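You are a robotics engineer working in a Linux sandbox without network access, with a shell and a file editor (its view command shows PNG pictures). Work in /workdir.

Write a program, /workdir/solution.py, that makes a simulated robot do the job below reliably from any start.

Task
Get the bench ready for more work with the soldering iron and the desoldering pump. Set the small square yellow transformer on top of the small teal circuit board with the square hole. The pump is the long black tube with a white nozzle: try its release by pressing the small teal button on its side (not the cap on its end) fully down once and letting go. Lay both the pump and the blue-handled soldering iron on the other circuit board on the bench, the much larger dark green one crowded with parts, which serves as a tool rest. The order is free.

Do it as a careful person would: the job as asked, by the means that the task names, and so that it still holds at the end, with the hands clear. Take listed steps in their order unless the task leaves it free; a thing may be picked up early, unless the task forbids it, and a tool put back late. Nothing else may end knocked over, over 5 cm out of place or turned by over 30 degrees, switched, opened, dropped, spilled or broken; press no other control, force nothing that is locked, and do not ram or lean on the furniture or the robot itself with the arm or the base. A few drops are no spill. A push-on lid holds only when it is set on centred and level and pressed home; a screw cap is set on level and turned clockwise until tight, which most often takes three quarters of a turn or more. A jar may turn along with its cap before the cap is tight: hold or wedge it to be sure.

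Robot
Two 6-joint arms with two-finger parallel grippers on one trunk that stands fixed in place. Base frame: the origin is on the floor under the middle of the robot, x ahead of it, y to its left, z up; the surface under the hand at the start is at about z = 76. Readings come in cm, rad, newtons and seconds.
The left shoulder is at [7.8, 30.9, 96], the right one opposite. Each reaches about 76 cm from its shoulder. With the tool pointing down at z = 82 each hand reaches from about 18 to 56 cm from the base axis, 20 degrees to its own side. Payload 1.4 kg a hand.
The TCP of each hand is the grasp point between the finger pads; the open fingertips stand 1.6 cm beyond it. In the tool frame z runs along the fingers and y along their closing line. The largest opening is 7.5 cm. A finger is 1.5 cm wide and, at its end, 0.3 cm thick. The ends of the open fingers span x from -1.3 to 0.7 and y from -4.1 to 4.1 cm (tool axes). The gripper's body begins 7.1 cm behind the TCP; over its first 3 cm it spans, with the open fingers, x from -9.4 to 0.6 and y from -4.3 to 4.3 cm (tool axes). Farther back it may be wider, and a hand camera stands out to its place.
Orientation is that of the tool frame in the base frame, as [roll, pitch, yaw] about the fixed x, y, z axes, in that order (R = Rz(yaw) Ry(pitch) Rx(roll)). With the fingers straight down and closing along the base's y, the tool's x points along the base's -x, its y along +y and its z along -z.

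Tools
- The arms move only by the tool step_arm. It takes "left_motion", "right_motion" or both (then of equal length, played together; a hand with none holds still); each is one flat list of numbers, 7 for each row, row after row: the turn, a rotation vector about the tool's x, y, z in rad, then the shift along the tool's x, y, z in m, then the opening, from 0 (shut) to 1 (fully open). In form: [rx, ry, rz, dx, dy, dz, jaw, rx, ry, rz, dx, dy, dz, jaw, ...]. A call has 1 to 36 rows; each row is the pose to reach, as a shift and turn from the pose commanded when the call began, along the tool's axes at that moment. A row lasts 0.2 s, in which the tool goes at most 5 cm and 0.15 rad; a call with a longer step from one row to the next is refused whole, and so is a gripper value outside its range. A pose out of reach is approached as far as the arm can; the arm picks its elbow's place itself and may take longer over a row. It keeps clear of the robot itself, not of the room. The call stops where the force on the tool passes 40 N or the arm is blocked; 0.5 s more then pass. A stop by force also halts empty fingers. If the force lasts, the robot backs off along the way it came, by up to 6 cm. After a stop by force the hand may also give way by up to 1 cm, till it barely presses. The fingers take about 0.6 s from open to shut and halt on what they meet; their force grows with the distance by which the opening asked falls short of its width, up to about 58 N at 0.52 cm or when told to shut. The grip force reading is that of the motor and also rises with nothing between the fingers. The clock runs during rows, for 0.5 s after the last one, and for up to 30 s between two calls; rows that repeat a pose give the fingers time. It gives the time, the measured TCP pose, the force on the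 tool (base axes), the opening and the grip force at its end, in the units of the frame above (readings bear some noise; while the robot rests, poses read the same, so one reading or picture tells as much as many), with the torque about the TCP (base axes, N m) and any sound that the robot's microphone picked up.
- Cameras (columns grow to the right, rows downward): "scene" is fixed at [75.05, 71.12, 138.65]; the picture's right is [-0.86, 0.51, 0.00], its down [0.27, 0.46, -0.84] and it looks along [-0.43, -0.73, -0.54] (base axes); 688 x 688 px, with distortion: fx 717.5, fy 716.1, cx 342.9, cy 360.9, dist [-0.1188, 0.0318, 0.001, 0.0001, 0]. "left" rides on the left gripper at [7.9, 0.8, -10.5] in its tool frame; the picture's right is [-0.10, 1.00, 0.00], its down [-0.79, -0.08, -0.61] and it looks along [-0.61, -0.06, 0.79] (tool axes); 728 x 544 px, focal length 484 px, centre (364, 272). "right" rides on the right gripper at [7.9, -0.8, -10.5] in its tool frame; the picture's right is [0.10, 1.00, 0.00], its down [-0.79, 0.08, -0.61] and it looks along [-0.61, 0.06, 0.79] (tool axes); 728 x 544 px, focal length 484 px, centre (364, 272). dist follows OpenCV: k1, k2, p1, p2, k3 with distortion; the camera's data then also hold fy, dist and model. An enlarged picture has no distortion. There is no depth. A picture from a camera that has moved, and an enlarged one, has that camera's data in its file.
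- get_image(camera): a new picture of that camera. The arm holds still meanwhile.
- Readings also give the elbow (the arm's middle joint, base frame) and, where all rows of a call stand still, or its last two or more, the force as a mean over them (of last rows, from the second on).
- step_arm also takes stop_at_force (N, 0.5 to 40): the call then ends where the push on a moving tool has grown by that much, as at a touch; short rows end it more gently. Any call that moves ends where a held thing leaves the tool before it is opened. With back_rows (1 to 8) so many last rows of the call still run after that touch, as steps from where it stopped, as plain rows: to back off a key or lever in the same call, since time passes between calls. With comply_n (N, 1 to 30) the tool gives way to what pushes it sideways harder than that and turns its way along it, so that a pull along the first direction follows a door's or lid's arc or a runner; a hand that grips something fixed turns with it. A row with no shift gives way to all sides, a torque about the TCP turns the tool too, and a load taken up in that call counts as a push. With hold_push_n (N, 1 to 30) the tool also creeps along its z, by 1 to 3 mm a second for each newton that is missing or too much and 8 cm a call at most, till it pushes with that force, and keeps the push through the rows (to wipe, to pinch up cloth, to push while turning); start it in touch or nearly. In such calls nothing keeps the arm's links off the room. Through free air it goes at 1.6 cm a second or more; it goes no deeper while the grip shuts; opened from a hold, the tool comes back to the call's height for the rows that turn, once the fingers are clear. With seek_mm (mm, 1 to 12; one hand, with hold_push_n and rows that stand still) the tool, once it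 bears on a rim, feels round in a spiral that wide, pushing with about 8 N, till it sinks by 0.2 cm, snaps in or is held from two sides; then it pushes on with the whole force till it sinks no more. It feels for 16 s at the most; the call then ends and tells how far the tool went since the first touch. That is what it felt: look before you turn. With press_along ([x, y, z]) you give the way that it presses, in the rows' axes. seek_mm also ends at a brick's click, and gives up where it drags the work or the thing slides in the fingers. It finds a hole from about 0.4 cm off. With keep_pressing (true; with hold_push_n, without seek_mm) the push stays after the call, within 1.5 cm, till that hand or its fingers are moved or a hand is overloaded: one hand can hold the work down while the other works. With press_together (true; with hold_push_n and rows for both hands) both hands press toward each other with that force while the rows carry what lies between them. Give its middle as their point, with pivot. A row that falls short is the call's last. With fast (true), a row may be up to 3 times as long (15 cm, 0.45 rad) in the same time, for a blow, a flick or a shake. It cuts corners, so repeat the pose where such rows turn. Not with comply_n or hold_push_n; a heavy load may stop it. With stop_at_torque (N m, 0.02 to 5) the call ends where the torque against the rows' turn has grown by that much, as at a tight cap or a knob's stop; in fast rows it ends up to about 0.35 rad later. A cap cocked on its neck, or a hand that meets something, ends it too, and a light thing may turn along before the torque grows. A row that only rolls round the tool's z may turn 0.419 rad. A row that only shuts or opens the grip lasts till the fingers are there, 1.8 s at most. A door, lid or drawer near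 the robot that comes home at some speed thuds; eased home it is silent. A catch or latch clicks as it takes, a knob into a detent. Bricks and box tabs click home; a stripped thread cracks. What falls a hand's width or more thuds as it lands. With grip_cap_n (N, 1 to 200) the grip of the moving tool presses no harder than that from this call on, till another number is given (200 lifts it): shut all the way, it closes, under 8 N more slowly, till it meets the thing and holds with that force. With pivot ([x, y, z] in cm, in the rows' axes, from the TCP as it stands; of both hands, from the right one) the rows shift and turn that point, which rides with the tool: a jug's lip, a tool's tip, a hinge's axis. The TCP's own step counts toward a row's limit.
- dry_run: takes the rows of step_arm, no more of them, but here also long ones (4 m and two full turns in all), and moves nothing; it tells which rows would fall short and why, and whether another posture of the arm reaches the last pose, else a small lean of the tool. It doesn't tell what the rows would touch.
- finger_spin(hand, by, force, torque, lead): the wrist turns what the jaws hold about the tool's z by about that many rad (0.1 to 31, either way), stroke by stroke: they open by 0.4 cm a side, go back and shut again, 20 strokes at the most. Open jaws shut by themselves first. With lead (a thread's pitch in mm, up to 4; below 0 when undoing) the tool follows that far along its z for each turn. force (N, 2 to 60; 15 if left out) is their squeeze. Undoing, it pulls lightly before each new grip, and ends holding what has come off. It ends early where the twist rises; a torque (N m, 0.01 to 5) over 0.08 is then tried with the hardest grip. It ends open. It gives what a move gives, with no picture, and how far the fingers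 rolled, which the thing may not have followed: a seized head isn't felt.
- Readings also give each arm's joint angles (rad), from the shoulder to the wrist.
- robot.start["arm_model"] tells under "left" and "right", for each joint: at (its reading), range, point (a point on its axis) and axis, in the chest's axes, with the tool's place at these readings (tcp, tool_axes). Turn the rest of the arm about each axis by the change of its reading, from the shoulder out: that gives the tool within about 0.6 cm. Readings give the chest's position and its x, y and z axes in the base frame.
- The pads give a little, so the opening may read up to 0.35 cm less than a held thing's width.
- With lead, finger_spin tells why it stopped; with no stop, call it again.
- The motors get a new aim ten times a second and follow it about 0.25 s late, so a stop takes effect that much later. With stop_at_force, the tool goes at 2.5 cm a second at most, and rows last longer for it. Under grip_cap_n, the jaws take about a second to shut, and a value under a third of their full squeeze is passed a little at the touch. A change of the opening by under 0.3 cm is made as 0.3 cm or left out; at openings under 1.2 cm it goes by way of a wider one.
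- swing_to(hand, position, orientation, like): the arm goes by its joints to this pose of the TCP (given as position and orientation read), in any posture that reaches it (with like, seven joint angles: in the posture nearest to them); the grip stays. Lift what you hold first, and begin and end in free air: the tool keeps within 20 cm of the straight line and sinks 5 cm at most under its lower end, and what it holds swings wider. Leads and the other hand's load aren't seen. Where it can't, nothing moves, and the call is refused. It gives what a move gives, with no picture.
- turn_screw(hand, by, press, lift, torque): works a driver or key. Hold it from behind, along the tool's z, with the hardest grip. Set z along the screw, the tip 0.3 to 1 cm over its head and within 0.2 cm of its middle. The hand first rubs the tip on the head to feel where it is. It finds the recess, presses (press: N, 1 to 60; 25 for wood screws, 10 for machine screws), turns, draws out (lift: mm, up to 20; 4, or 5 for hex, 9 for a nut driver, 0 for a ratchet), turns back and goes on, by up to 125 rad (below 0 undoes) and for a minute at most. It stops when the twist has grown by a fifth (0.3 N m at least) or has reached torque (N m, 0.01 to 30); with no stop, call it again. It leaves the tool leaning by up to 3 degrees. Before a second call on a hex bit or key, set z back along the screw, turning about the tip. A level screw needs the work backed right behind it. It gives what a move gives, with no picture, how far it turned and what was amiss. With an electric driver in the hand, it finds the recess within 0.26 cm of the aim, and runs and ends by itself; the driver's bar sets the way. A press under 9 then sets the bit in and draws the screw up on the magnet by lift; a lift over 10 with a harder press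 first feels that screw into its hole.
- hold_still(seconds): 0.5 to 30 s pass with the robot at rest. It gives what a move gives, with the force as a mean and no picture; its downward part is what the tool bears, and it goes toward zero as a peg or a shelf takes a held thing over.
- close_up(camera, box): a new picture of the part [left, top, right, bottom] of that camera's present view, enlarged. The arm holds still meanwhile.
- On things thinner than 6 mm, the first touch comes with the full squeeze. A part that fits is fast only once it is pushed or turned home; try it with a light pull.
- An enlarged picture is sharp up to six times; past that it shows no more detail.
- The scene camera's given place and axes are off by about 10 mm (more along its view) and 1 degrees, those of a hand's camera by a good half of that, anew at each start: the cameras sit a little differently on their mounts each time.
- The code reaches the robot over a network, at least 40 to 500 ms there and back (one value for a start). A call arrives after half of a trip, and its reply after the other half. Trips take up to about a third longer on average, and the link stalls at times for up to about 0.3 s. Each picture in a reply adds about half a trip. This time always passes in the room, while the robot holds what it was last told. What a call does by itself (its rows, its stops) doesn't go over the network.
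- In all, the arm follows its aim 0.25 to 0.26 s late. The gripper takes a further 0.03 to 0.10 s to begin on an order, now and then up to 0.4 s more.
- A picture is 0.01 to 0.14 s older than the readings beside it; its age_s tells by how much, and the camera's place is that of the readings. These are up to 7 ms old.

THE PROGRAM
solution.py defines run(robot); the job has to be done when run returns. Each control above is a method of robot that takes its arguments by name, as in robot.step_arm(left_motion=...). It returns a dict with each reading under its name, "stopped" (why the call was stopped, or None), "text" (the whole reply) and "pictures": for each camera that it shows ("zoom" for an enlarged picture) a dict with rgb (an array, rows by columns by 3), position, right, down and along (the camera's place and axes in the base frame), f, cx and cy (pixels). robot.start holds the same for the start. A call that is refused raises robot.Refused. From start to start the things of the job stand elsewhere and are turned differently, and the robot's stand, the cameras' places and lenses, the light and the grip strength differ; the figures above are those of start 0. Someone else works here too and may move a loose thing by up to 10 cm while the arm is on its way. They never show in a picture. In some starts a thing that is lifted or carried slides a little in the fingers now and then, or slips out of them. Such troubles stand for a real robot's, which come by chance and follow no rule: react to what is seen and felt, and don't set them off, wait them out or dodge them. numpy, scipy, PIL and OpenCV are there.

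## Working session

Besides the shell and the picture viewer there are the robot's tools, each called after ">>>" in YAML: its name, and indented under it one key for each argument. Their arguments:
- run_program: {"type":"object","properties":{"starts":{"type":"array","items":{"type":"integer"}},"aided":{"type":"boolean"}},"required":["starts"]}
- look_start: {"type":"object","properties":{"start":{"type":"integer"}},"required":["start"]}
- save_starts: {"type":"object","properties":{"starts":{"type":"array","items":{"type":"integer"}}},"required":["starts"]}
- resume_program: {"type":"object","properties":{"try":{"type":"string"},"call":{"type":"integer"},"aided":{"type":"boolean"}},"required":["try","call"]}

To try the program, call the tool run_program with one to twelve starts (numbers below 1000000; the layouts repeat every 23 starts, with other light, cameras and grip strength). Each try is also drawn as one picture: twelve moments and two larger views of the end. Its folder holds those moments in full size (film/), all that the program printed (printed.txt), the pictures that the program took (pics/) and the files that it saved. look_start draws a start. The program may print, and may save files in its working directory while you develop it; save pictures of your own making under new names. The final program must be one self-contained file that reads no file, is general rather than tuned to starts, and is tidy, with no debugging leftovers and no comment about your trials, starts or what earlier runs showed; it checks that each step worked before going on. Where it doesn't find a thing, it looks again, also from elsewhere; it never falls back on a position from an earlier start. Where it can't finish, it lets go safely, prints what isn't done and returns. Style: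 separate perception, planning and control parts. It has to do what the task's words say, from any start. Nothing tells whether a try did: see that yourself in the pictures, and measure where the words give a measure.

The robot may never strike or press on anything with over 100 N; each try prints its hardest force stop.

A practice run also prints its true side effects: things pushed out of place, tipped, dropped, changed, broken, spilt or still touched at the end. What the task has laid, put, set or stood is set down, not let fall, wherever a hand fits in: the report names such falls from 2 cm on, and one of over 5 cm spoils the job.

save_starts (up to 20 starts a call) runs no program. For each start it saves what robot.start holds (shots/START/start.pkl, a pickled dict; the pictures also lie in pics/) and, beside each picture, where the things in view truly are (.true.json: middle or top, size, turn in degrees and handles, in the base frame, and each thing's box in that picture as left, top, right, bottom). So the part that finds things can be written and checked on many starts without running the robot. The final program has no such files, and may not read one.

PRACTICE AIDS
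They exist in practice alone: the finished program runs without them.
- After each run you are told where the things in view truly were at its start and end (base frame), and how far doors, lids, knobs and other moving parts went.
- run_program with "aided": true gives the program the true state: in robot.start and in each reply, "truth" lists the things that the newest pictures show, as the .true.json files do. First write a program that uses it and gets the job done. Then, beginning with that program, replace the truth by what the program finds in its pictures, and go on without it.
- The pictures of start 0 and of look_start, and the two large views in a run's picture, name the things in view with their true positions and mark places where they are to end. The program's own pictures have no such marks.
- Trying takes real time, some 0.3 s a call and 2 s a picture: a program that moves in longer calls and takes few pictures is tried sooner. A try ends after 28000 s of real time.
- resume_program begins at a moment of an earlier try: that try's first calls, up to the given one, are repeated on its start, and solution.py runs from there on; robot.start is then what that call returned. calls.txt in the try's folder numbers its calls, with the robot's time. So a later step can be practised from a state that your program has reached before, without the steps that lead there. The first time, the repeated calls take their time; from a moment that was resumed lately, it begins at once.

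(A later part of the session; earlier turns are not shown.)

```bash
cd /workdir && cat src/20_camera.py
```

```text
# ----------------------------------------------------------------------------------------------
# Perception: pictures and calibration
# ----------------------------------------------------------------------------------------------

# Edges of a fully open finger in the tool frame, with the number of samples on each.
FINGER_EDGES = [
    ((0.52, 3.89, 1.60), (0.25, 3.80, 1.73), 4), ((0.25, 3.80, 1.73), (-0.80, 3.75, 1.45), 8),
    ((-0.80, 3.75, 1.45), (-4.32, 3.92, -2.56), 30), ((0.52, 3.89, 1.60), (0.53, 4.08, 1.54), 4),
    ((0.53, 4.08, 1.54), (0.55, 4.53, -1.17), 16), ((0.55, 4.53, -1.17), (0.58, 5.76, -4.20), 24),
    ((0.47, 4.08, -5.48), (-0.72, 4.12, -5.43), 10), ((0.50, 3.78, 0.59), (0.53, 4.10, -4.91), 16),
]
FINGER_HULL = np.array([(0.6, 3.7, 1.7), (0.6, 4.1, 1.7), (-0.9, 3.7, 1.6), (0.6, 6.2, -4.8),
                        (0.6, 6.3, -7.0), (0.6, 4.0, -7.0), (-7.5, 4.0, -6.0), (-7.5, 5.0, -6.0)])
PALM_HULL = np.array(list(itertools.product((0.8, -9.4), (-7.0, 7.0), (-6.0, -9.0))))
MIRROR = np.array([1.0, -1.0, 1.0])


def disc(radius):
    size = 2 * int(round(radius)) + 1
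    return cv2.getStructuringElement(cv2.MORPH_ELLIPSE, (size, size))


def sample(image, pixels, outside=0.0):
    return map_coordinates(image, [pixels[..., 1], pixels[..., 0]], order=1, cval=outside)


class View:
    """A hand camera's picture, placed in the base frame by the arm's calibration."""

    def __init__(self, picture, hand, model, angles, opening):
        self.rgb = np.ascontiguousarray(picture["rgb"])
        self.hand, self.model, self.angles, self.opening = hand, model, angles, opening
        self.focal = picture["f"]
        self.centre = np.array([picture["cx"], picture["cy"]]) - 0.5
        axes = np.array([picture["right"], picture["down"], picture["along"]]).T
        read_camera = pose_of(picture["position"], turn(turn_vector(axes)))
        self.read_mount = inverse(model.read_pose(angles)) @ read_camera
        self.place()

    def place(self):
        self.mount = self.read_mount @ self.model.mount_error
        self.tool = self.model.true_pose(self.angles)
        self.camera = self.tool @ self.mount
        self.eye = self.camera[:3, 3]

    def project(self, points, camera=None):
        local = transform(inverse(self.camera if camera is None else camera), points)
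        return local[..., :2] / np.maximum(local[..., 2:], 0.1) * self.focal + self.centre

    def local_rays(self, pixels):
        flat = (np.asarray(pixels, float) - self.centre) / self.focal
        return np.concatenate([flat, np.ones_like(flat[..., :1])], axis=-1)

    def on_level(self, pixels, z):
        """Where the pixels' rays meet the level z."""
        rays = self.local_rays(pixels) @ self.camera[:3, :3].T
        return self.eye + rays * (z - self.eye[2]) / np.minimum(rays[..., 2:], -1e-3)

    def from_above(self, image, corner, size, scale, z):
        """The image laid on the level z; rows run along x and columns along y from `corner`."""
        lens = np.array([[self.focal, 0, self.centre[0]], [0, self.focal, self.centre[1]], [0, 0, 1]])
        grid = np.column_stack([[0, 1 / scale, 0], [1 / scale, 0, 0], np.r_[corner[:2], z] - self.eye])
        warp = lens @ self.camera[:3, :3].T @ grid
        rows, columns = int(size[0] * scale), int(size[1] * scale)
        flat = cv2.warpPerspective(image, warp, (columns, rows), flags=cv2.WARP_INVERSE_MAP | cv2.INTER_LINEAR)
        depth = warp[2, 0] * np.arange(columns) + warp[2, 1] * np.arange(rows)[:, None] + warp[2, 2]
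        flat[depth < 2] = 0
        return flat

    @cached_property
    def free(self):
        """1 where the hand itself does not fill the picture."""
        mask = np.ones(self.rgb.shape[:2], np.uint8)
        finger = FINGER_HULL - [0, (FULL_OPENING - self.opening) / 2, 0]
        for hull in (finger, finger * MIRROR, PALM_HULL):
            cv2.fillConvexPoly(mask, cv2.convexHull(self.project(hull, self.mount).astype(np.int32)), 0)
        return cv2.erode(mask, disc(2))


def small_pose(values):
    return pose_of(values[:3], turn(values[3:] * DEG))


class FingerFit:
    """Finds the open fingers as the edges that all of a hand's pictures have in common."""

    def __init__(self, views):
        self.view = views[0]
        points = np.vstack([np.linspace(a, b, 2 * n + 1)[1::2] for a, b, n in FINGER_EDGES])
        tangents = np.vstack([[np.subtract(b, a)] * n for a, b, n in FINGER_EDGES])
        self.points, tangents = np.vstack([points, points * MIRROR]), np.vstack([tangents, tangents * MIRROR])
        edges = np.percentile([self.edge_strength(view) for view in views], 30, axis=0).astype(np.float32)
        ridges = cv2.GaussianBlur(edges, (0, 0), 1.5) - cv2.GaussianBlur(edges, (0, 0), 6)
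        wide = cv2.GaussianBlur(np.maximum(ridges, 0), (0, 0), 4)
        local = transform(inverse(self.view.read_mount), self.points[::2])
        shifts = np.array(list(itertools.product(np.arange(-2.1, 2.11, 0.15), repeat=3)))
        scores = sample(wide, self.view.project(local - shifts[:, None], np.eye(4))).mean(axis=1)
        self.error = np.r_[shifts[scores.argmax()], 0, 0, 0]
        for reach in (10, 7, 5, 4):
            mount = self.view.read_mount @ small_pose(self.error)
            pixels = self.view.project(self.points, mount)
            self.normals = unit(self.view.project(self.points + 0.01 * tangents, mount) - pixels)[:, ::-1] * [1, -1]
            steps = np.arange(-reach, reach + 0.1, 0.25)
            profile = sample(ridges, pixels[:, None] + self.normals[:, None] * steps[:, None])
            self.found = pixels + self.normals * steps[profile.argmax(axis=1), None]
            self.seen = profile.max(axis=1) > 0.05
            self.error = least_squares(self.misses, self.error, loss="soft_l1").x

    @staticmethod
    def edge_strength(view):
        image = np.log(cv2.GaussianBlur(view.rgb.astype(np.float32), (0, 0), 1.2) + 10)
        slope = np.sqrt((cv2.Sobel(image, -1, 1, 0) ** 2 + cv2.Sobel(image, -1, 0, 1) ** 2).sum(axis=2))
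        return slope / (slope + 0.3)

    def misses(self, error):
        pixels = self.view.project(self.points, self.view.read_mount @ small_pose(error))
        return np.r_[np.sum((pixels - self.found) * self.normals, axis=1) * self.seen, error / 0.45]


def bench_features(view):
    """Features of the picture laid flat: pixels, descriptors, places, and which are off the boards."""
    scale, span = 14, 60
    corner = view.eye + 20 * view.camera[:3, 2] - span / 2

    def flat(image):
        return view.from_above(image, corner, (span, span), scale, BENCH_Z)

    grey = cv2.createCLAHE(3, (6, 6)).apply(cv2.cvtColor(view.rgb, cv2.COLOR_RGB2GRAY))
    mask = cv2.erode(flat(view.free), disc(7))
    keys, descriptors = cv2.SIFT_create(1500, contrastThreshold=0.02).detectAndCompute(flat(grey), mask)
    if len(keys) < 20:
        return None
    places = np.array([[corner[0] + k.pt[1] / scale, corner[1] + k.pt[0] / scale, BENCH_Z] for k in keys])
    pixels = view.project(places)
    smooth = cv2.GaussianBlur(view.rgb.astype(np.float32), (0, 0), 3)
    green = cv2.dilate((smooth[..., 1] > 1.15 * smooth[..., 0]).astype(np.uint8), disc(25))
    return pixels, descriptors, places[:, :2], sample(green, pixels) == 0


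def match_views(views):
    """For features seen twice: both views' numbers, both rays, and whether it lies on the bench."""
    features, matcher, found = [bench_features(view) for view in views], cv2.BFMatcher(), []
    for i, j in itertools.combinations([n for n, f in enumerate(features) if f], 2):
        (pixels_i, marks_i, places_i, bare), (pixels_j, marks_j, places_j, _) = features[i], features[j]
        pairs = [(m.queryIdx, m.trainIdx) for m, second in matcher.knnMatch(marks_i, marks_j, k=2)
                 if m.distance < 0.78 * second.distance and norm(places_i[m.queryIdx] - places_j[m.trainIdx]) < 12]
        if len(pairs) < 12:
            continue
        a, b = np.array(pairs).T
        inliers = cv2.findHomography(places_i[a], places_j[b], cv2.RANSAC, 0.8)[1]
        kept = np.flatnonzero(inliers)
        if len(kept) < 10:
            continue
        for group in (kept[bare[a[kept]]], kept[~bare[a[kept]]]):
            found += [(i, j, views[i].local_rays(pixels_i[a[k]]), views[j].local_rays(pixels_j[b[k]]), bare[a[k]])
                      for k in group[::len(group) // 30 + 1]]
    return [np.array(column) for column in zip(*found)]


def calibrate(models, views):
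    """Fits joint offsets, sag and camera mounts so that all views agree on the bench top."""
    fingers = {hand: FingerFit([view for view in views if view.hand == hand]) for hand in HANDS}
    for view in views:
        view.model.mount_error = small_pose(fingers[view.hand].error)
        view.place()
    matches = match_views(views)
    if not matches or len(matches[0]) < 100:
        raise StepFailed("the hand cameras see too little of the bench")
    first, second, rays_first, rays_second, bare = matches
    torques = [view.model.gravity_torques(view.angles) for view in views]
    usual = np.array([0, 0, 0, 0, 0, 0, 0.04, 0.08, 0.7, 0, 0, 0])
    spread = np.array([1.5, 0.8, 0.8, 3.0, 2.0, 3.0, 0.04, 0.06, 0.3, 0.6, 0.6, 0.6])
    play = np.array([0, 0, 0, 0, 0.25 * DEG, 0])

    def adopt(values):
        for hand, own in zip(HANDS, values[:36].reshape(2, 18)):
            models[hand].offsets = own[:6] * DEG
            models[hand].softness = np.array([0, own[6], own[7], own[8], own[8], 0]) * DEG
            models[hand].base_shift = own[9:12]
            models[hand].mount_error = small_pose(own[12:])

    def camera_of(view, torque, loose):
        model = view.model
        tool = model.read_pose(view.angles + model.offsets + model.softness * torque + play * loose)
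        return moved(tool, model.base_shift) @ view.read_mount @ model.mount_error

    def on_bench(cameras, rays):
        slopes = np.einsum("nij,nj->ni", cameras[:, :3, :3], rays)
        slopes = slopes[:, :2] / np.maximum(-slopes[:, 2:], 0.1)
        heights = cameras[:, 2, 3] - BENCH_Z
        return cameras[:, :2, 3] + slopes * heights[:, None], slopes, heights * (1 + norm(slopes) ** 2) ** 0.75

    def misses(values, tolerance):
        adopt(values)
        cameras = np.array([camera_of(*given) for given in zip(views, torques, values[36:])])
        a, slope_a, range_a = on_bench(cameras[first], rays_first)
        b, slope_b, range_b = on_bench(cameras[second], rays_second)
        gap = (a - b) * (views[0].focal / np.hypot(range_a, range_b))[:, None]
        parallax = unit(slope_a - slope_b)
        pixels = np.r_[gap[:, 0] * parallax[:, 1] - gap[:, 1] * parallax[:, 0], np.sum(gap * parallax, axis=1)[bare]]
        parts = [0.7 * np.sign(pixels) * np.sqrt(np.log1p((pixels / tolerance) ** 2)), values[36:]]
        for hand, own in zip(HANDS, values[:36].reshape(2, 18)):
            parts += [(own[:12] - usual) / spread, np.arcsinh(fingers[hand].misses(own[12:]))]
        return np.concatenate(parts)

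    values = np.r_[usual, fingers["left"].error, usual, fingers["right"].error, np.zeros(len(views))]
    for tolerance in (15.0, 3.0, 0.7):
        values = least_squares(misses, values, args=(tolerance,), max_nfev=10, ftol=1e-4).x
    adopt(values)
    for view in views:
        view.place()
```

```bash
cd /workdir && cat src/30_find.py
```

```text
# ----------------------------------------------------------------------------------------------
# Perception: the things. A thing's pose has its x axis along its length.
# ----------------------------------------------------------------------------------------------

IRON, PUMP, TRANSFORMER = "soldering iron", "desoldering pump", "transformer"
GREEN_BOARD, TEAL_BOARD = "green board", "teal board"
SIZE = {IRON: np.array([21.8, 2.6, 2.2]), PUMP: np.array([20.0, 2.2, 2.2]),
        TRANSFORMER: np.array([3.0, 2.9, 1.3]), GREEN_BOARD: np.array([21.0, 17.0, 1.5]),
        TEAL_BOARD: np.array([11.5, 10.0, 1.7])}
GOALS = {IRON: GREEN_BOARD, PUMP: GREEN_BOARD, TRANSFORMER: TEAL_BOARD}
SURFACE = {GREEN_BOARD: 0.3, TEAL_BOARD: 1.7}
HOLE_MIDDLE = np.array([-1.6, 2.0, 0.85])
# The pump's x points to its nozzle and its z along the button; the iron's x points to its tip.
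CAP, BUTTON, NOZZLE = np.array([-9.0, 0, 0]), np.array([-2.92, 0, 1.3]), np.array([9.25, 0, 0])
PUMP_MARKS = [(CAP, "teal", 0.6, 2.6), (BUTTON, "teal", 0.1, 1.3), (NOZZLE, "white", 0.25, 2.0)]
HANDLE_RINGS = [(-7.9, 0.68), (-5.0, 0.85), (-1.1, 0.92)]
WHEEL = np.array([-6.0, 0, 0.7])
IRON_RISE = 3 * DEG
CORNERS = np.array(list(itertools.product((-0.5, 0.5), repeat=3)))


@dataclass
class Blob:
    middle: np.ndarray
    area: float
    outline: np.ndarray
    cut: np.ndarray


class Colours:
    """A view's colour masks and their blobs. The hand's own grey gives the white balance."""

    def __init__(self, view):
        self.view, self.found = view, {}
        hand = np.median(view.rgb[cv2.dilate(view.free, np.ones((51, 51), np.uint8)) == 0][::7], axis=0) + 1
        gains = np.clip(hand[1] / hand, 0.8, 1.1).astype(np.float32)
        red, green, blue = (cv2.GaussianBlur(view.rgb.astype(np.float32), (0, 0), 0.9) * gains).transpose(2, 0, 1)
        self.grey = (red + green + blue) / 3
        yellow = (red > 0.83 * green) & (red < 1.08 * green) & (green > 70) & (green > 1.07 * blue) & (red > blue)
        masks = {
            "greenish": (green > 1.14 * red + 3) & (blue < 1.15 * green) & (blue > 0.7 * green),
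            "teal": (green - red > 50) & (green > 1.7 * red) & (blue < 1.2 * green) & (blue > 0.93 * green),
            "shiny": (green > 100) & (green > red) & (blue > 0.82 * green) & (blue < 1.03 * green),
            "pale": (green > 110) & (red > 0.8 * green),
            "white": (green > 130) & (red > 0.85 * green) & (blue > 0.8 * green),
            "blue": (blue > 1.35 * green) & (blue > 1.7 * red) & (blue > 70),
            "yellow": yellow,
            "deep yellow": yellow & (green > 1.17 * blue),
            "dark": (green < 135) & (red < 1.02 * blue + 1) & (red > 0.85 * green - 2) & (blue < 1.3 * green + 3),
            "bench": (red > 1.08 * blue) & (red > 0.93 * green),
        }
        self.masks = {colour: mask & view.free for colour, mask in masks.items()}

    def blobs(self, colour, close=0, open_=1):
        if (colour, close, open_) not in self.found:
            mask = cv2.morphologyEx(self.masks[colour], cv2.MORPH_CLOSE, disc(close))
            mask = cv2.morphologyEx(mask, cv2.MORPH_OPEN, disc(open_)) & self.view.free
            inner = cv2.erode(self.view.free, disc(2), borderValue=0)
            blobs = []
            for contour in cv2.findContours(mask, cv2.RETR_LIST, cv2.CHAIN_APPROX_NONE)[0]:
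                moments, outline = cv2.moments(contour), contour[:, 0]
                if moments["m00"] > 8 and cv2.contourArea(contour, True) < 0:
                    middle = np.array([moments["m10"], moments["m01"]]) / moments["m00"]
                    cut = inner[outline[:, 1], outline[:, 0]] == 0
                    blobs.append(Blob(middle, moments["m00"] + len(outline) / 2, outline.astype(float), cut))
            self.found[colour, close, open_] = blobs
        return self.found[colour, close, open_]

    def pixel_size(self, point):
        return max(transform(inverse(self.view.camera), point)[2], 1.0) / self.view.focal

    def sized(self, blobs, z, least, most):
        """The blobs that would be of this area (cm2) on the level z, with their places there."""
        places = [self.view.on_level(blob.middle, z) for blob in blobs]
        return [(blob, place) for blob, place in zip(blobs, places)
                if least < blob.area * self.pixel_size(place) ** 2 < most and norm(place - self.view.eye) < 55]


def share(sights, colour, points, unseen=0.0):
    """The share of the points in view that have this colour; it tends to `unseen` if few are in view."""
    hits, seen = unseen, 1.0
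    for sight in sights:
        pixels = sight.view.project(points)
        hits = hits + sample(sight.masks[colour], pixels).sum(axis=-1)
        seen = seen + sample(sight.view.free, pixels).sum(axis=-1)
    return hits / seen


def strip(start, end, across):
    """Points on two lines beside a thing's axis, in its own frame."""
    return np.vstack([np.linspace([start, side, 0], [end, side, 0], 12) for side in (-across, across)])


def nudged(pose, change):
    """The pose shifted along the base's axes, turned about z, tipped, and rolled about its length."""
    across = unit(np.cross(UP, pose[:3, 0]))
    rotation = turn(UP * change[3]) @ turn(across * change[4]) @ pose[:3, :3] @ turn([change[5], 0, 0])
    return pose_of(pose[:3, 3] + change[:3], rotation)


def refine(guess, spread, misses):
    """The pose near `guess` that makes `misses` least; `spread` tells how far it may be off."""
    fit = least_squares(lambda change: np.r_[misses(nudged(guess, change * spread)), change],
                        np.zeros(6), loss="soft_l1", max_nfev=30)
    return nudged(guess, fit.x * spread)


def outline_misses(sight, blobs, points):
    """How far (cm) the points' outline lies from that of the blobs, in each of 16 directions."""
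    outline, cut = np.vstack([b.outline for b in blobs]), np.concatenate([b.cut for b in blobs])
    slant = yaw_of(np.linalg.svd(outline - outline.mean(axis=0), full_matrices=False)[2][0])
    angles = slant + np.arange(16) * np.pi / 8
    directions = np.array([np.cos(angles), np.sin(angles)])
    extents = outline @ directions
    misses = (sight.view.project(points) @ directions).max(axis=0) - extents.max(axis=0) - 0.5
    hidden = (cut[:, None] & (extents > extents.max(axis=0) - 2)).any(axis=0)
    return np.where(hidden, np.minimum(misses, 0), misses) * sight.pixel_size(points.mean(axis=0))


def best_of(candidates, least):
    score, pose = max(candidates, key=lambda candidate: candidate[0], default=(-np.inf, None))
    return pose if score >= least else None


def distinct(poses, distance, angle):
    kept = []
    for pose in poses:
        if all(norm(pose[:3, 3] - other[:3, 3]) > distance or norm(pose[:3, 0] - other[:3, 0]) > angle
               for other in kept):
            kept.append(pose)
    return kept


def pump_marks(sights, pose, gate):
    """The blobs that show the cap, the button and the nozzle of a pump near this pose."""
    marks = []
    for sight, (index, (spot, colour, least, most)) in itertools.product(sights, enumerate(PUMP_MARKS)):
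        point = transform(pose, spot * [1, 1, 0 if gate > BUTTON[2] else 1])
        size, pixel = sight.pixel_size(point), sight.view.project(point)
        blobs = [b for b in sight.blobs(colour) if least < b.area * size ** 2 < most and b.cut.mean() < 0.1]
        blob = min(blobs, key=lambda b: norm(b.middle - pixel), default=None)
        if blob and norm(blob.middle - pixel) * size < gate:
            marks.append((index, sight, blob.middle, size))
    return marks


def guess_pump(sights, z):
    guesses = []
    for sight in sights:
        seen = [[place for _, place in sight.sized(sight.blobs(colour), z + 0.6 * spot[2], least, most)]
                for spot, colour, least, most in PUMP_MARKS]
        for i, j in itertools.combinations(range(3), 2):
            start, end = PUMP_MARKS[i][0][0], PUMP_MARKS[j][0][0]
            for a, b in itertools.product(seen[i], seen[j]):
                if abs(norm(b[:2] - a[:2]) - (end - start)) < 0.8 + 0.07 * (end - start):
                    guess = level_pose(np.r_[a[:2], z] - start * heading(yaw_of(b - a)), yaw_of(b - a))
                    guesses.append((share([sight], "dark", transform(guess, strip(-1.5, 7, 0.3))), guess))
    guesses.sort(key=lambda guess: -guess[0])
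    return distinct([guess for black, guess in guesses if black > 0.5], 0.7, 0.07)[:12]


def fit_pump(sights, guess, spread):
    """How well (about 0 to 1) a pump near the guess explains the views, and its pose."""
    def misses(pose):
        return np.concatenate([(sight.view.project(transform(pose, PUMP_MARKS[index][0])) - pixel) * size / 0.06
                               for index, sight, pixel, size in marks])

    pose = guess
    for gate in (1.9, 0.5):
        marks = pump_marks(sights, pose, gate)
        if not marks:
            return 0.0, guess
        pose = refine(guess, spread, misses)
    marks = pump_marks(sights, pose, 0.4)
    spots = transform(pose, [CAP, BUTTON, NOZZLE])
    in_view = sum(int(sample(sight.view.free, sight.view.project(spots)).sum()) for sight in sights)
    black = share(sights, "dark", transform(levelled(pose), strip(-1.5, 7, 0.4)))
    beside = share(sights, "dark", transform(levelled(pose), strip(-1.5, 7, 2.4)))
    kinds = len({mark[0] for mark in marks})
    return 0.1 * kinds + 0.4 * len(marks) / max(in_view, 1) + 1.3 * black - 0.3 * beside - 1, pose


def iron_likeness(sights, poses):
    """For each pose, how much the colours along it are those of the iron (1 at best)."""
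    def part(colour, points, unseen):
        return share(sights, colour, points @ poses[:, :3, :3].transpose(0, 2, 1) + poses[:, None, :3, 3], unseen)

    blue = part("blue", strip(-7.6, -1.4, 0.4) + 0.65 * UP, 0.0)
    grip = part("dark", strip(-0.6, 3.0, 0.7) + 0.5 * UP, 0.6)
    shaft = 1 - part("bench", strip(5.5, 9.0, 0.1), 0.3) - part("greenish", strip(5.5, 9.0, 0.1), 0.0)
    wheel = 1 - part("blue", WHEEL + strip(-0.25, 0.25, 0.3), 0.5)
    return 0.7 * blue + 0.45 * grip + 0.15 * shaft + 0.15 * wheel - 0.4


def guess_iron(sights, z):
    guesses = []
    for sight in sights:
        for _, place in sight.sized(sight.blobs("blue", close=2), z, 2.5, 22):
            poses = np.array([level_pose(place + ahead * heading(yaw), yaw)
                              for yaw in np.arange(0, 360, 6) * DEG for ahead in (2.5, 3.5, 4.5, 6.0)])
            likeness = iron_likeness([sight], poses)
            guesses.append((likeness.max(), poses[likeness.argmax()]))
    guesses.sort(key=lambda guess: -guess[0])
    poses = distinct([guess for likeness, guess in guesses if likeness > 0.45], 1.5, 0.3)[:5]
    reverse = level_pose((HANDLE_RINGS[0][0] + HANDLE_RINGS[-1][0], 0, 0), np.pi)
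    return [nudged(pose @ way, [0, 0, 0, 0, -IRON_RISE, 0]) for pose in poses for way in (np.eye(4), reverse)]


def handle_points(pose, eye):
    """The part of the blue handle's surface that faces a camera at `eye`."""
    towards = transform(inverse(pose), eye)
    angles = np.arctan2(towards[2], towards[1]) + np.linspace(-1.5, 1.5, 13)
    ring = np.column_stack([0 * angles, np.cos(angles), np.sin(angles)])
    return transform(pose, np.vstack([radius * ring + [x, 0, 0] for x, radius in HANDLE_RINGS]))


def handle_blobs(sight, pose):
    """The blue blobs that lie along the handle of an iron near this pose."""
    axis = transform(pose, strip(HANDLE_RINGS[0][0], HANDLE_RINGS[-1][0], 0))
    size, pixels = sight.pixel_size(axis.mean(axis=0)), sight.view.project(axis)
    blobs = [b for b in sight.blobs("blue", close=2)
             if b.area * size ** 2 > 0.5 and norm(pixels - b.middle).min() * size < 1.3]
    return blobs if sum(b.area for b in blobs) * size ** 2 > 2.5 else []


def fit_iron(sights, guess, spread):
    """How well (about 0 to 1) an iron near the guess explains the views, and its pose."""
    def misses(pose):
        return np.concatenate([outline_misses(s, blobs, handle_points(pose, s.view.eye)) for s, blobs in shown]) / 0.1

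    shown = [(sight, blobs) for sight in sights for blobs in [handle_blobs(sight, guess)] if blobs]
    if not shown:
        return 0.0, guess
    pose = refine(guess, spread, misses)
    return iron_likeness(sights, pose[None])[0] - 0.1 * np.mean(np.minimum(abs(misses(pose)), 6)), pose


def transformer_blobs(sight):
    return sight.blobs("yellow", close=1, open_=5) + sight.blobs("deep yellow", close=3, open_=5)


def guess_transformer(sights, z):
    guesses = []
    for sight in sights:
        for blob, place in sight.sized(transformer_blobs(sight), z, 6.0, 19):
            if blob.cut.mean() < 0.15:
                poses = [level_pose(place, yaw) for yaw in np.arange(0, 90, 10) * DEG]
                misses = [outline_misses(sight, [blob], transform(pose, CORNERS * SIZE[TRANSFORMER])) for pose in poses]
                guesses.append(poses[np.std(misses, axis=1).argmin()])
    return distinct(guesses, 0.7, 2.0)


def pin_contrast(sights, pose):
    """How striped the picture is beyond the two ends of the transformer, where its pins would be."""
    contrasts = [0.0]
    for sight, end in itertools.product(sights, (-1, 1)):
        spots = [[[end * x, y, -0.1] for y in np.linspace(-1.1, 1.1, 34)] for x in np.linspace(1.7, 2.5, 7)]
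        pixels = sight.view.project(transform(pose, spots))
        body = cv2.convexHull(sight.view.project(transform(pose, CORNERS * SIZE[TRANSFORMER])).astype(np.float32))
        clear = [cv2.pointPolygonTest(body, tuple(line[17]), True) < -1 for line in pixels]
        grey = np.log(sample(sight.grey, pixels) + 20)[clear & (sample(sight.view.free, pixels) > 0).all(axis=1)]
        if len(grey):
            ripple = abs(2 * grey[:, 4:-4] - grey[:, :-8] - grey[:, 8:])
            contrasts.append(np.median(ripple, axis=1).max())
    return max(contrasts)


def fit_transformer(sights, guess, spread):
    """How well (about 0 to 1) a transformer near the guess explains the views, and its pose."""
    def outline(sight, blob, pose):
        return outline_misses(sight, [blob], transform(pose, CORNERS * (SIZE[TRANSFORMER] - 0.1)))

    def misses(pose):
        return np.concatenate([outline(sight, blob, pose) for sight, blob in shown.items()]) / 0.08

    shown = {}
    for sight in sights:
        size, pixel = sight.pixel_size(guess[:3, 3]), sight.view.project(guess[:3, 3])
        blobs = [b for b in transformer_blobs(sight)
                 if norm(b.middle - pixel) * size < 1.8 and 4 < b.area * size ** 2 < 20]
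        if blobs:
            shown[sight] = min(blobs, key=lambda blob: abs(outline(sight, blob, guess).mean()))
    if not shown:
        return 0.0, guess
    pose = refine(guess, spread, misses)
    pale = share(sights, "pale", transform(pose, strip(-1.0, 1.0, 0.8) + [0, 0, 0.5]))
    score = pale - 0.3 * np.mean(abs(misses(pose))) - 0.2 * (len(shown) < min(2, len(sights)))
    return score, max(pose, pose @ level_pose((0, 0, 0), np.pi / 2), key=lambda turned: pin_contrast(shown, turned))


FINDERS = {IRON: (guess_iron, fit_iron), PUMP: (guess_pump, fit_pump), TRANSFORMER: (guess_transformer, fit_transformer)}
SPREAD = {IRON: np.array([2, 2, 0.5, 0.3, 0.03, 1e-3]), PUMP: np.array([3, 3, 0.5, 0.5, 0.04, 1.5]),
          TRANSFORMER: np.array([1, 1, 0.6, 0.3, 1e-3, 1e-3])}
BENCH_TRUST = {IRON: 0.05, PUMP: 0.3, TRANSFORMER: 0.02}
LEAST_SCORE = 0.35


def lies_on(thing, board_name, board, margin=0.0):
    """Whether the thing's middle is over the board, at least `margin` from its edges."""
    return board_name in SURFACE and all(
        abs(transform(inverse(board), thing[:3, 3])[:2]) < SIZE[board_name][:2] / 2 - margin)


def find_thing(name, sights, places, least):
    """The thing's pose as these views show it, on the bench or on a board, or None."""
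    guess, fit = FINDERS[name]
    guesses = [pose for floor in (0.1, 1.4) for pose in guess(sights, BENCH_Z + floor + SIZE[name][2] / 2)]
    pose = best_of([fit(sights, pose, SPREAD[name]) for pose in guesses], least)
    if pose is not None and pose[2, 3] < BENCH_Z + SIZE[name][2] / 2 + 0.8 and not any(
            lies_on(pose, other, place) for other, place in places.items()):
        lying = moved(pose, (BENCH_Z + 0.1 + SIZE[name][2] / 2 - pose[2, 3]) * UP)
        pose = fit(sights, lying, SPREAD[name] * [1, 1, BENCH_TRUST[name], 1, 1, 1])[1]
    return pose


def track_thing(name, sight, pose):
    """The thing's pose in one view, if it still lies within about a centimetre of `pose`, or None."""
    seen = best_of([FINDERS[name][1]([sight], pose, SPREAD[name] * [1, 1, 0.03, 0.2, 0.1, 0.2])], LEAST_SCORE)
    if seen is None:
        return None
    turned = yaw_of(seen[:3, 0]) - yaw_of(pose[:3, 0])
    return seen @ level_pose((0, 0, 0), wrap(turned, np.pi / 2) - turned)


def measure_held_pump(sights, expected):
    """The pose of the pump in the other hand, or None if its button is not seen."""
    pose = fit_pump(sights, expected, np.array([0.6, 0.6, 0.6, 0.05, 0.05, 0.5]))[1]
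    return pose if sum(index == 1 for index, *_ in pump_marks(sights, pose, 0.3)) >= 2 else None


def cord_share(sights, name, pose, along):
    """How much of the places where the fingers would come down beside the thing is taken by the black cord."""
    side = SIZE[name][1] / 2
    spots = np.vstack([strip(along - 1, along + 1, side + gap) for gap in (0.5, 0.9)])
    steepest = max(sights, key=lambda sight: -abs(unit(sight.view.eye - pose[:3, 3]) @ levelled(pose)[:3, 1]))
    return share([steepest], "dark", transform(levelled(pose), spots))


def is_in_place(name, places):
    pose, board = places[name], GOALS[name]
    ends = [pose @ pose_of((end * SIZE[name][0], 0, 0)) for end in (-0.33, 0.33)]
    return (lies_on(pose, board, places[board], 2.0) and all(lies_on(end, board, places[board]) for end in ends)
            and pose[2, 3] > BENCH_Z + SURFACE[board] + SIZE[name][2] / 2 - 0.6)


class BoardMap:
    """A top view of where the pictures show a board and where they show something else."""

    SCALE, CORNER, SPAN, RIM = 2.5, np.array([8.0, -65.0]), (70, 130), 1.5

    def __init__(self, name, sights):
        self.name, self.sights, layers = name, sights, 0
        z = BENCH_Z + SURFACE[name]
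        for sight in sights:
            masks = np.dstack([sight.masks[colour] for colour in ("greenish", "shiny", "bench")] + [sight.view.free])
            masks = cv2.blur(masks.astype(np.float32), (5, 5))
            layers = layers + sight.view.from_above(masks, self.CORNER, self.SPAN, self.SCALE, z)
        self.seen = (layers[..., 3] > 0.9).astype(np.float32)
        greenish, shiny, bench = (layers[..., :3] / np.maximum(layers[..., 3:], 0.9)).transpose(2, 0, 1)
        shiny = shiny * cv2.dilate((greenish > 0.3).astype(np.uint8), disc(3 * self.SCALE))
        teal = cv2.morphologyEx(cv2.morphologyEx(shiny, cv2.MORPH_CLOSE, disc(1)), cv2.MORPH_OPEN, disc(4))
        green = cv2.morphologyEx(np.minimum(2 * greenish, 1), cv2.MORPH_CLOSE, disc(4)) * (1 - bench)
        if name == TEAL_BOARD:
            self.inside, self.outside = teal + np.maximum(teal, green) - 1, 1 - teal - np.maximum(teal, green)
        else:
            self.inside, self.outside = 1.5 * green - 0.5 - 0.5 * bench - teal, 1 - 2 * green * (1 - teal)

    def scores(self, yaw):
        """How well the board fits at this yaw with its middle in each cell, and how much of it is in view."""
        def mean(layer, weights):
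            return cv2.filter2D(layer * self.seen, -1, weights / weights.sum(), borderType=cv2.BORDER_CONSTANT)

        steps = np.arange(-40, 41) / self.SCALE
        grid = np.stack(np.meshgrid(steps, steps, indexing="ij"), axis=-1)
        beyond = (abs(grid @ turn([0, 0, yaw])[:2, :2]) - SIZE[self.name][:2] / 2).max(axis=-1)
        body = np.clip(0.5 - beyond * self.SCALE, 0, 1)
        rim = np.clip(0.5 - (beyond - self.RIM) * self.SCALE, 0, 1) - body
        return 0.6 * mean(self.inside, body) + 0.4 * mean(self.outside, rim), 0.6 * mean(1, body) + 0.4 * mean(1, rim)

    def find(self, least):
        """The board's pose, or None."""
        candidates = []
        for yaw in np.arange(0, 180, 2) * DEG:
            scores = self.scores(yaw)[0]
            cell = np.unravel_index(scores.argmax(), scores.shape)
            position = np.r_[self.CORNER + np.array(cell) / self.SCALE, BENCH_Z + SIZE[self.name][2] / 2]
            candidates.append((scores[cell], level_pose(position, yaw)))
        pose = best_of(candidates, least)
        if pose is None or self.name != TEAL_BOARD:
            return pose
        hole = HOLE_MIDDLE + strip(-0.8, 0.8, 0.8)
        turns = [pose @ level_pose((0, 0, 0), quarter * np.pi / 2) for quarter in range(4)]
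        return min(turns, key=lambda turned: sum(share(self.sights, colour, transform(turned, hole), 0.4)
                                                 for colour in ("shiny", "greenish")))

    def agrees_with(self, pose):
        """Whether no place near the pose fits clearly better."""
        scores, in_view = self.scores(yaw_of(pose[:3, 0]))
        cell = tuple(np.round((pose[:2, 3] - self.CORNER) * self.SCALE).astype(int))
        misfit = (in_view - scores) / np.maximum(in_view, 0.05)
        return misfit[cell] < 0.6 and misfit[cell] < cv2.erode(misfit, disc(4 * self.SCALE))[cell] + 0.1
```

```bash
cd /workdir && cat src/40_plan.py src/50_control.py
```

```text
# ----------------------------------------------------------------------------------------------
# Planning
# ----------------------------------------------------------------------------------------------

GRIP_WIDTH = {IRON: 2.1, PUMP: 2.2, TRANSFORMER: 2.9}
APPROACH_GAP = 2.0
PAD_MIDDLE = -0.5
TIP_CLEARANCE = 0.2
HOVER = 3.5
MEETING_OPENING = 5.0
CARRY_HEIGHT = 4.5
TRAVEL_HEIGHT = 6.0
TOOL_LANE = 2.7
TRANSFORMER_SPOT = np.array([1.2, -1.2, 0.0])


@cache
def hand_balls(opening):
    """Balls (x, y, z, radius) in the tool frame that cover the fingers, the hand and its camera."""
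    balls = []
    for z, radius in ((1.45, 0.22), (0.5, 0.35), (-0.7, 0.45), (-2.0, 0.65), (-3.6, 0.95), (-5.5, 1.25)):
        for x in np.linspace(0.55 - 0.7 * radius, 0.88 * z - 2.1 + 0.7 * radius, 4):
            balls += [(x, side * (opening / 2 + radius), z, radius) for side in (-1, 1)]
    balls += [(x, y, -8.5, 2.2) for x in (-1.4, -4.4, -7.4) for y in (-5, -2.5, 0, 2.5, 5)]
    balls += [(-4.4, 0, -12, 3.8), (-4.4, 0, -16.5, 5.5), (-4.4, 0, -20, 5.5), (-4.4, 0, -24, 5.0)]
    return np.array(balls + [(3.5, 0, -11, 1.0), (8.3, 0, -11, 1.8)])


def placed(tool, balls):
    return np.column_stack([transform(tool, balls[:, :3]), balls[:, 3]])


def gap_to_things(balls, places):
    gaps = [norm(np.maximum(abs(transform(inverse(levelled(pose)), balls[:, :3])) - SIZE[name] / 2, 0)) - balls[:, 3]
            for name, pose in places.items()]
    return np.min(gaps, initial=np.inf)


def gap_to_bench(balls):
    return (balls[:, 2] - balls[:, 3]).min() - BENCH_Z


def gap_between(first, second):
    return (norm(first[:, None, :3] - second[:, :3]) - first[:, None, 3] - second[:, 3]).min()


def without(places, *names):
    return {name: pose for name, pose in places.items() if name not in names}


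def steps(first, last, step):
    """Angles from `first` to `last` degrees."""
    return np.arange(first, last + step / 2, step) * DEG


def strain(model, tool):
    """A cost that grows as the hand turns from the way its arm points."""
    return 0.3 * (wrap(tool_angles(tool)[0] - model.bearing(tool[:3, 3])) / (90 * DEG)) ** 4


def cheapest(options, surcharge, what):
    """The best option, led by its whole cost. Options begin with a first cost, to which `surcharge` adds."""
    best = (np.inf,)
    for cost, *option in sorted(options, key=lambda option: option[0]):
        if cost >= best[0]:
            break
        best = min(best, (cost + surcharge(*option), *option), key=lambda option: option[0])
    if best[0] == np.inf:
        raise StepFailed(f"there is no way to {what}")
    return best


def only_if(condition):
    return 0.0 if condition else np.inf


def cost_of(plan, *arguments):
    try:
        return plan(*arguments)[0]
    except StepFailed:
        return np.inf


@dataclass(frozen=True)
class Grip:
    """Where a hand takes a thing: how far along it, facing its front or back, how it leans and how deep it goes."""

    along: float
    facing: float
    pitch: float
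    roll: float
    depth: float = 0.0

    @cached_property
    def pose(self):
        """The tool's pose in the thing's frame."""
        return self.on(np.eye(4))

    def on(self, thing):
        """The tool's pose on a lying thing."""
        pad = tool_pose(transform(thing, [self.along, 0, 0]), yaw_of(thing[:3, 0]) + self.facing, self.pitch, self.roll)
        return pad @ pose_of((-PAD_MIDDLE, 0, -self.depth))

    def deepest(self, name, opening):
        """This grip with the fingertips just over what the thing lies on."""
        tips = placed(replace(self, depth=0.0).pose, hand_balls(opening)[:8])
        rise = TIP_CLEARANCE - SIZE[name][2] / 2 - (tips[:, 2] - tips[:, 3]).min()
        return replace(self, depth=rise / np.cos(self.pitch) / np.cos(self.roll))


def raised(tool, name, held):
    """The tool's pose straight above or below, with the held thing at carrying height."""
    return moved(tool, (BENCH_Z + CARRY_HEIGHT + SIZE[name][2] / 2 - (tool @ held)[2, 3]) * UP)


def plan_rise(tool):
    """The pose, if one is needed, that brings a low hand to travelling height."""
    low = TRAVEL_HEIGHT - gap_to_bench(placed(tool, hand_balls(FULL_OPENING)))
    return [moved(backed(tool, low / 2), low * (1 + tool[2, 2] / 2) * UP)] if low > 0.5 else []


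def plan_vantages(model, target, distance, turns):
    """Poses from which the hand's camera sees the target just above the fingers."""
    poses = []
    ahead = pose_of(np.array([-7.9, 0, 10.5]) - distance * np.array([-np.sin(29 * DEG), 0, np.cos(29 * DEG)]))
    for turned in turns:
        for lean in sorted(steps(-20, 45, 5), key=abs):
            pose = tool_pose(target, model.bearing(target) + turned, lean * np.cos(turned), -lean * np.sin(turned)) @ ahead
            pose = moved(pose, max(0, TRAVEL_HEIGHT - gap_to_bench(placed(pose, hand_balls(FULL_OPENING)))) * UP)
            if model.reaches(pose):
                poses.append(pose)
                break
    return poses


def plan_glances(model, tool):
    """Poses at the same height from which a loaded hand's camera sees the surroundings."""
    poses = [moved(tool, distance * heading(tool_angles(tool)[0] + way))
             for distance, way in ((9, 100 * DEG), (10, 180 * DEG), (9, 260 * DEG))]
    return [pose for pose in poses if model.reaches(pose)]


def plan_inspection(model, tool, pump):
    """Poses a little behind a grip on the held pump from which the camera sees its cap and its button."""
    ahead = np.sign(pump[:3, 0] @ tool[:3, 0]) * -pump[:3, 0]
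    level = moved(tool, (transform(pump, BUTTON) - tool[:3, 3]) @ ahead * ahead)
    poses = [moved(backed(level, back), shift * ahead + rise * UP)
             for back, shift, rise in ((7, -3, 6), (8, -4, 1), (5, -1, 0))]
    return [pose for pose in poses if model.reaches(pose)]


def plan_grasp(models, name, places, spots, to_press):
    """The hand and grip for a lying thing; `spots` gives the cost of each place along it."""
    thing, opening = places[name], GRIP_WIDTH[name] + APPROACH_GAP
    others = {other: pose for other, pose in without(places, name).items() if not lies_on(thing, other, pose, 0)}
    balls, options = hand_balls(opening), []
    for facing, pitch, roll in itertools.product((0, np.pi), steps(-20, 50, 5), steps(-30, 30, 5)):
        shape = Grip(0.0, facing, pitch, roll).deepest(name, opening)
        for along, cost in spots.items():
            grip = replace(shape, along=along)
            tool = grip.on(thing)
            cost += (pitch / (30 * DEG)) ** 2 + (roll / (12 * DEG)) ** 2
            cost += 5 * max(0, 0.5 - gap_to_things(placed(tool, balls), others))
            options += [(cost + strain(model, tool) + 0.3 * (hand == "left"), hand, grip)
                        for hand, model in models.items() if model.may_reach(tool)]

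    @cache
    def next_step(hand, grip):
        if not to_press:
            return cost_of(plan_set_down, models[hand], name, grip, places)
        held = inverse(grip.on(thing)) @ thing
        return cost_of(plan_meeting, models, hand, None, held, button_grips(), places)

    def surcharge(hand, grip):
        tool = grip.on(thing)
        if not models[hand].reaches(tool, backed(tool, HOVER), moved(tool, CARRY_HEIGHT * UP)):
            return np.inf
        usual = Grip(min(spots, key=spots.get), grip.facing, 0.0 if to_press else grip.pitch, 0.0)
        return max(0, next_step(hand, usual) - 1.0)

    return cheapest(options, surcharge, f"grasp the {name}")[1:]


def resting_places(name, places):
    """Poses in which the thing may lie on its board, with their costs."""
    board = places[GOALS[name]]
    board = moved(board, (BENCH_Z + SURFACE[GOALS[name]] + SIZE[name][2] / 2 - board[2, 3]) * UP)
    if name == TRANSFORMER:
        return [(0.0, board @ level_pose(TRANSFORMER_SPOT, yaw)) for yaw in steps(0, 345, 15)]
    body, options = np.column_stack([strip(-10, 10, 0)[:12], np.full(12, 1.1)]), []
    for yaw, lane in itertools.product(steps(0, 345, 15), TOOL_LANE * np.linspace(-1.75, 1.75, 15)):
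        pose = board @ level_pose((0, 0, 0), yaw) @ pose_of((0, lane, 0))
        cost = 3 * abs(np.sin(yaw)) + 0.8 * abs(abs(lane) - TOOL_LANE)
        cost += 4 * max(0, 2.4 - gap_to_things(placed(pose, body), without(places, name, *SURFACE)))
        if name == IRON:
            start = yaw_of(places[IRON][:3, 0])
            cost += abs(wrap(yaw_of(pose[:3, 0]) - start)) / np.pi + 0.7 * pose[1, 0]
            cost += 0.1 * (pose[:3, 3] - board[:3, 3]) @ [-1, 1, 0]
        options.append((cost, pose))
    return options


def plan_set_down(model, name, grip, places):
    """The cost of laying the held thing on its board, and the tool's pose when it lies on the board's face."""
    options = []
    shapes = [replace(grip, roll=roll).deepest(name, GRIP_WIDTH[name]) for roll in steps(-30, 30, 6)]
    for (cost, pose), shape in itertools.product(resting_places(name, places), shapes):
        tool = pose @ shape.pose
        if cost < 8 and model.may_reach(tool):
            options.append((cost + (shape.roll / (18 * DEG)) ** 2 + strain(model, tool), tool))
    return cheapest(options, lambda tool: only_if(model.reaches(tool, moved(tool, 5 * UP))), f"set the {name} down")


def hands_clear(holder, helper, gap):
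    """Whether the helper's open hand comes to its pose without getting nearer than `gap` to the holder's."""
    own, other = placed(holder, hand_balls(GRIP_WIDTH[PUMP])), hand_balls(MEETING_OPENING)
    return min(gap_between(own, placed(backed(helper, back), other)) for back in (0, 2, 4)) > gap


def plan_meeting(models, hand, now, held, grips, places):
    """The cost, the pose in which this hand holds the pump out to the other, and the other's grip.

    `now` is a pose that the hand may keep, `held` the pump's pose in its frame; `grips` come with their costs.
    """
    holder, helper = models[hand], models[OTHER[hand]]
    own, other = hand_balls(GRIP_WIDTH[PUMP]), hand_balls(MEETING_OPENING)
    grips = [(cost, grip) for cost, grip in grips
             if (held @ grip.pose)[2, 2] < 0.15 and hands_clear(np.eye(4), held @ grip.pose, 0.7)]
    stations = [] if now is None else [now]
    for x, yaw, roll, height in itertools.product((45, 40, 50), steps(-60, 60, 15), steps(-88, 88, 8), (0, 1, 2.5, 4.5)):
        tool = tool_pose((0, 0, 0), yaw, np.arcsin(np.sign(-held[0, 0]) * held[2, 0]), roll)
        stations.append(moved(raised(tool, PUMP, held), [x - (tool @ held)[0, 3], -(tool @ held)[1, 3], height]))
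    options = []
    for index, station in enumerate(stations):
        pump = station @ held
        base = 0.6 * (station is not now) + pump[1, 0] ** 2 + max(0, station[2, 3] - raised(station, PUMP, held)[2, 3] - 0.5)
        for cost, grip in grips if holder.may_reach(station) else []:
            tool = pump @ grip.pose
            if tool[2, 2] < 0 and helper.may_reach(tool):
                options.append((base + cost + 2 * (1 + station[2, 2]) ** 2 + 2 * (1 + tool[2, 2]) ** 2, index, grip))

    def clear(balls):
        return min(gap_to_bench(balls) - 1.0, gap_to_things(balls, without(places, PUMP))) > 0.7

    @cache
    def can_hold(index):
        return clear(placed(stations[index], own)) and holder.reaches(stations[index], slack=0.15)

    def surcharge(index, grip):
        tool = stations[index] @ held @ grip.pose
        return only_if(can_hold(index) and clear(placed(tool, other))
                       and helper.reaches(tool, backed(tool, 2 * HOVER), slack=0.2))

    cost, index, grip = cheapest(options, surcharge, "bring both hands to the pump")
    return cost, stations[index], grip


def button_grips():
    """Grips, in the pump's frame, with one pad on the button and the other on the tube behind it."""
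    return [((pitch / (30 * DEG)) ** 2, Grip(BUTTON[0], facing, pitch, roll, 0.4))
            for facing, pitch, roll in itertools.product((0, np.pi), steps(0, 30, 15), (-np.pi / 2, np.pi / 2))]


def takeover_grips(model, places):
    """Grips, in the pump's frame, near its middle, from which this arm can lay it on its board."""
    grips = []
    for (facing, along), pitch in itertools.product(((0, -0.3), (np.pi, 0.8)), steps(0, 30, 15)):
        cost = (pitch / (30 * DEG)) ** 2 + cost_of(plan_set_down, model, PUMP, Grip(along, facing, pitch, 0.0), places)
        if cost < np.inf:
            grips += [(cost, Grip(along, facing, pitch, roll, 0.85)) for roll in steps(-90, 90, 30)]
    return grips


# ----------------------------------------------------------------------------------------------
# Control
# ----------------------------------------------------------------------------------------------

class Arm:
    """Moves one hand to true poses and tells what it feels and sees."""

    MOST_ROWS = 36
    TOUCH_FORCE = 9.0

    def __init__(self, robot, readings, hand):
        self.robot, self.readings, self.hand = robot, readings, hand
        self.model = ArmModel(robot.start, hand)
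        self.aim = self.model.read_pose(self.angles)
        self.opening = self.width

    @property
    def angles(self):
        return np.array(self.readings[f"{self.hand}_joint angles"])[ArmModel.JOINTS]

    @property
    def pose(self):
        return self.model.true_pose(self.angles)

    @property
    def width(self):
        return self.readings[f"{self.hand}_width"]

    @property
    def force(self):
        return np.array(self.readings[f"{self.hand}_ft_force"])

    def look(self):
        picture = self.robot.get_image(camera=self.hand)["pictures"][self.hand]
        return Colours(View(picture, self.hand, self.model, self.angles, self.width))

    def send(self, aims, **options):
        """Plays poses, given as the arm reads them. Returns why it stopped early, or None."""
        jaw = np.clip(self.opening / FULL_OPENING, 0, 1)
        for first in range(0, len(aims), self.MOST_ROWS):
            part = aims[first:first + self.MOST_ROWS]
            steps = [inverse(self.aim) @ aim for aim in part]
            rows = np.concatenate([np.r_[turn_vector(step[:3, :3]), step[:3, 3] / 100, jaw] for step in steps])
            reply = self.robot.step_arm(**{f"{self.hand}_motion": rows.tolist()}, **options)
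            self.readings.update(reply)
            stopped = reply["stopped"] or ("out of reach" if "out of reach" in reply["text"] else None)
            self.aim = self.model.read_pose(self.angles) if stopped else part[-1]
            if stopped:
                return stopped
        return None

    def as_read(self, pose):
        angles = self.model.solve(pose, self.angles)
        angles = self.model.solve(pose) if angles is None else angles
        if angles is None:
            raise StepFailed(f"a pose is out of the {self.hand} arm's reach")
        return self.model.read_pose(angles)

    def move(self, *poses, step=3.0):
        aims = [self.aim]
        for pose in poses:
            aims += self.model.line(aims[-1], self.as_read(pose), step)
        stopped = self.send(aims[1:] + aims[-1:])
        if stopped:
            raise StepFailed(f"the {self.hand} arm stopped: {stopped}")

    def shift(self, pose, step=1.0, **options):
        """Moves the aim by as much as the hand is off the pose, so that the joints' lag is kept."""
        change = inverse(self.model.read_pose(self.angles)) @ self.as_read(pose)
        return self.send(self.model.line(self.aim, self.aim @ change, step), **options)

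    def settle(self, pose, tolerance=0.12):
        """Works off what friction leaves between the hand and the pose. Returns the distance that is left."""
        for _ in range(4):
            distance, angle = separation(self.pose, pose)
            if distance < tolerance and angle < 1.5 * DEG or self.force[2] > self.TOUCH_FORCE:
                break
            self.shift(pose)
        return separation(self.pose, pose)[0]

    def travel(self, pose):
        """Takes the empty hand to a pose in free air, drawing it up first if it is low."""
        self.move(*plan_rise(self.pose), pose)

    def lower(self, most):
        """Goes down in small steps until something bears the hand. Tells whether anything did."""
        heights, step = [self.pose[2, 3]], 0.25
        while len(heights) * step < most + 2:
            stopped = self.send([moved(self.aim, -step * UP)])
            heights.append(self.pose[2, 3])
            stalled = len(heights) > 4 and heights[-4] - heights[-1] < step and self.force[2] > 0
            if stopped or stalled or self.force[2] > self.TOUCH_FORCE:
                self.send([moved(self.aim, 2 * step * UP)])
                return True
        return False

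    def open(self, opening):
        if opening != self.opening:
            self.opening = opening
            self.send([self.aim] * 2)

    def shut(self, force):
        self.opening = 0.0
        self.send([self.aim] * 6, grip_cap_n=force)

    @property
    def holds(self):
        return self.opening == 0 and self.width > 0.9

    def let_go(self):
        """Opens the fingers just enough, and draws them clear before opening farther."""
        width, pose = self.width, self.pose
        self.open(width + 0.9)
        self.shift(backed(pose, 1.2), step=0.4)
        self.open(width + 2.5)
        self.move(backed(pose, HOVER + 1), step=1.0)
```

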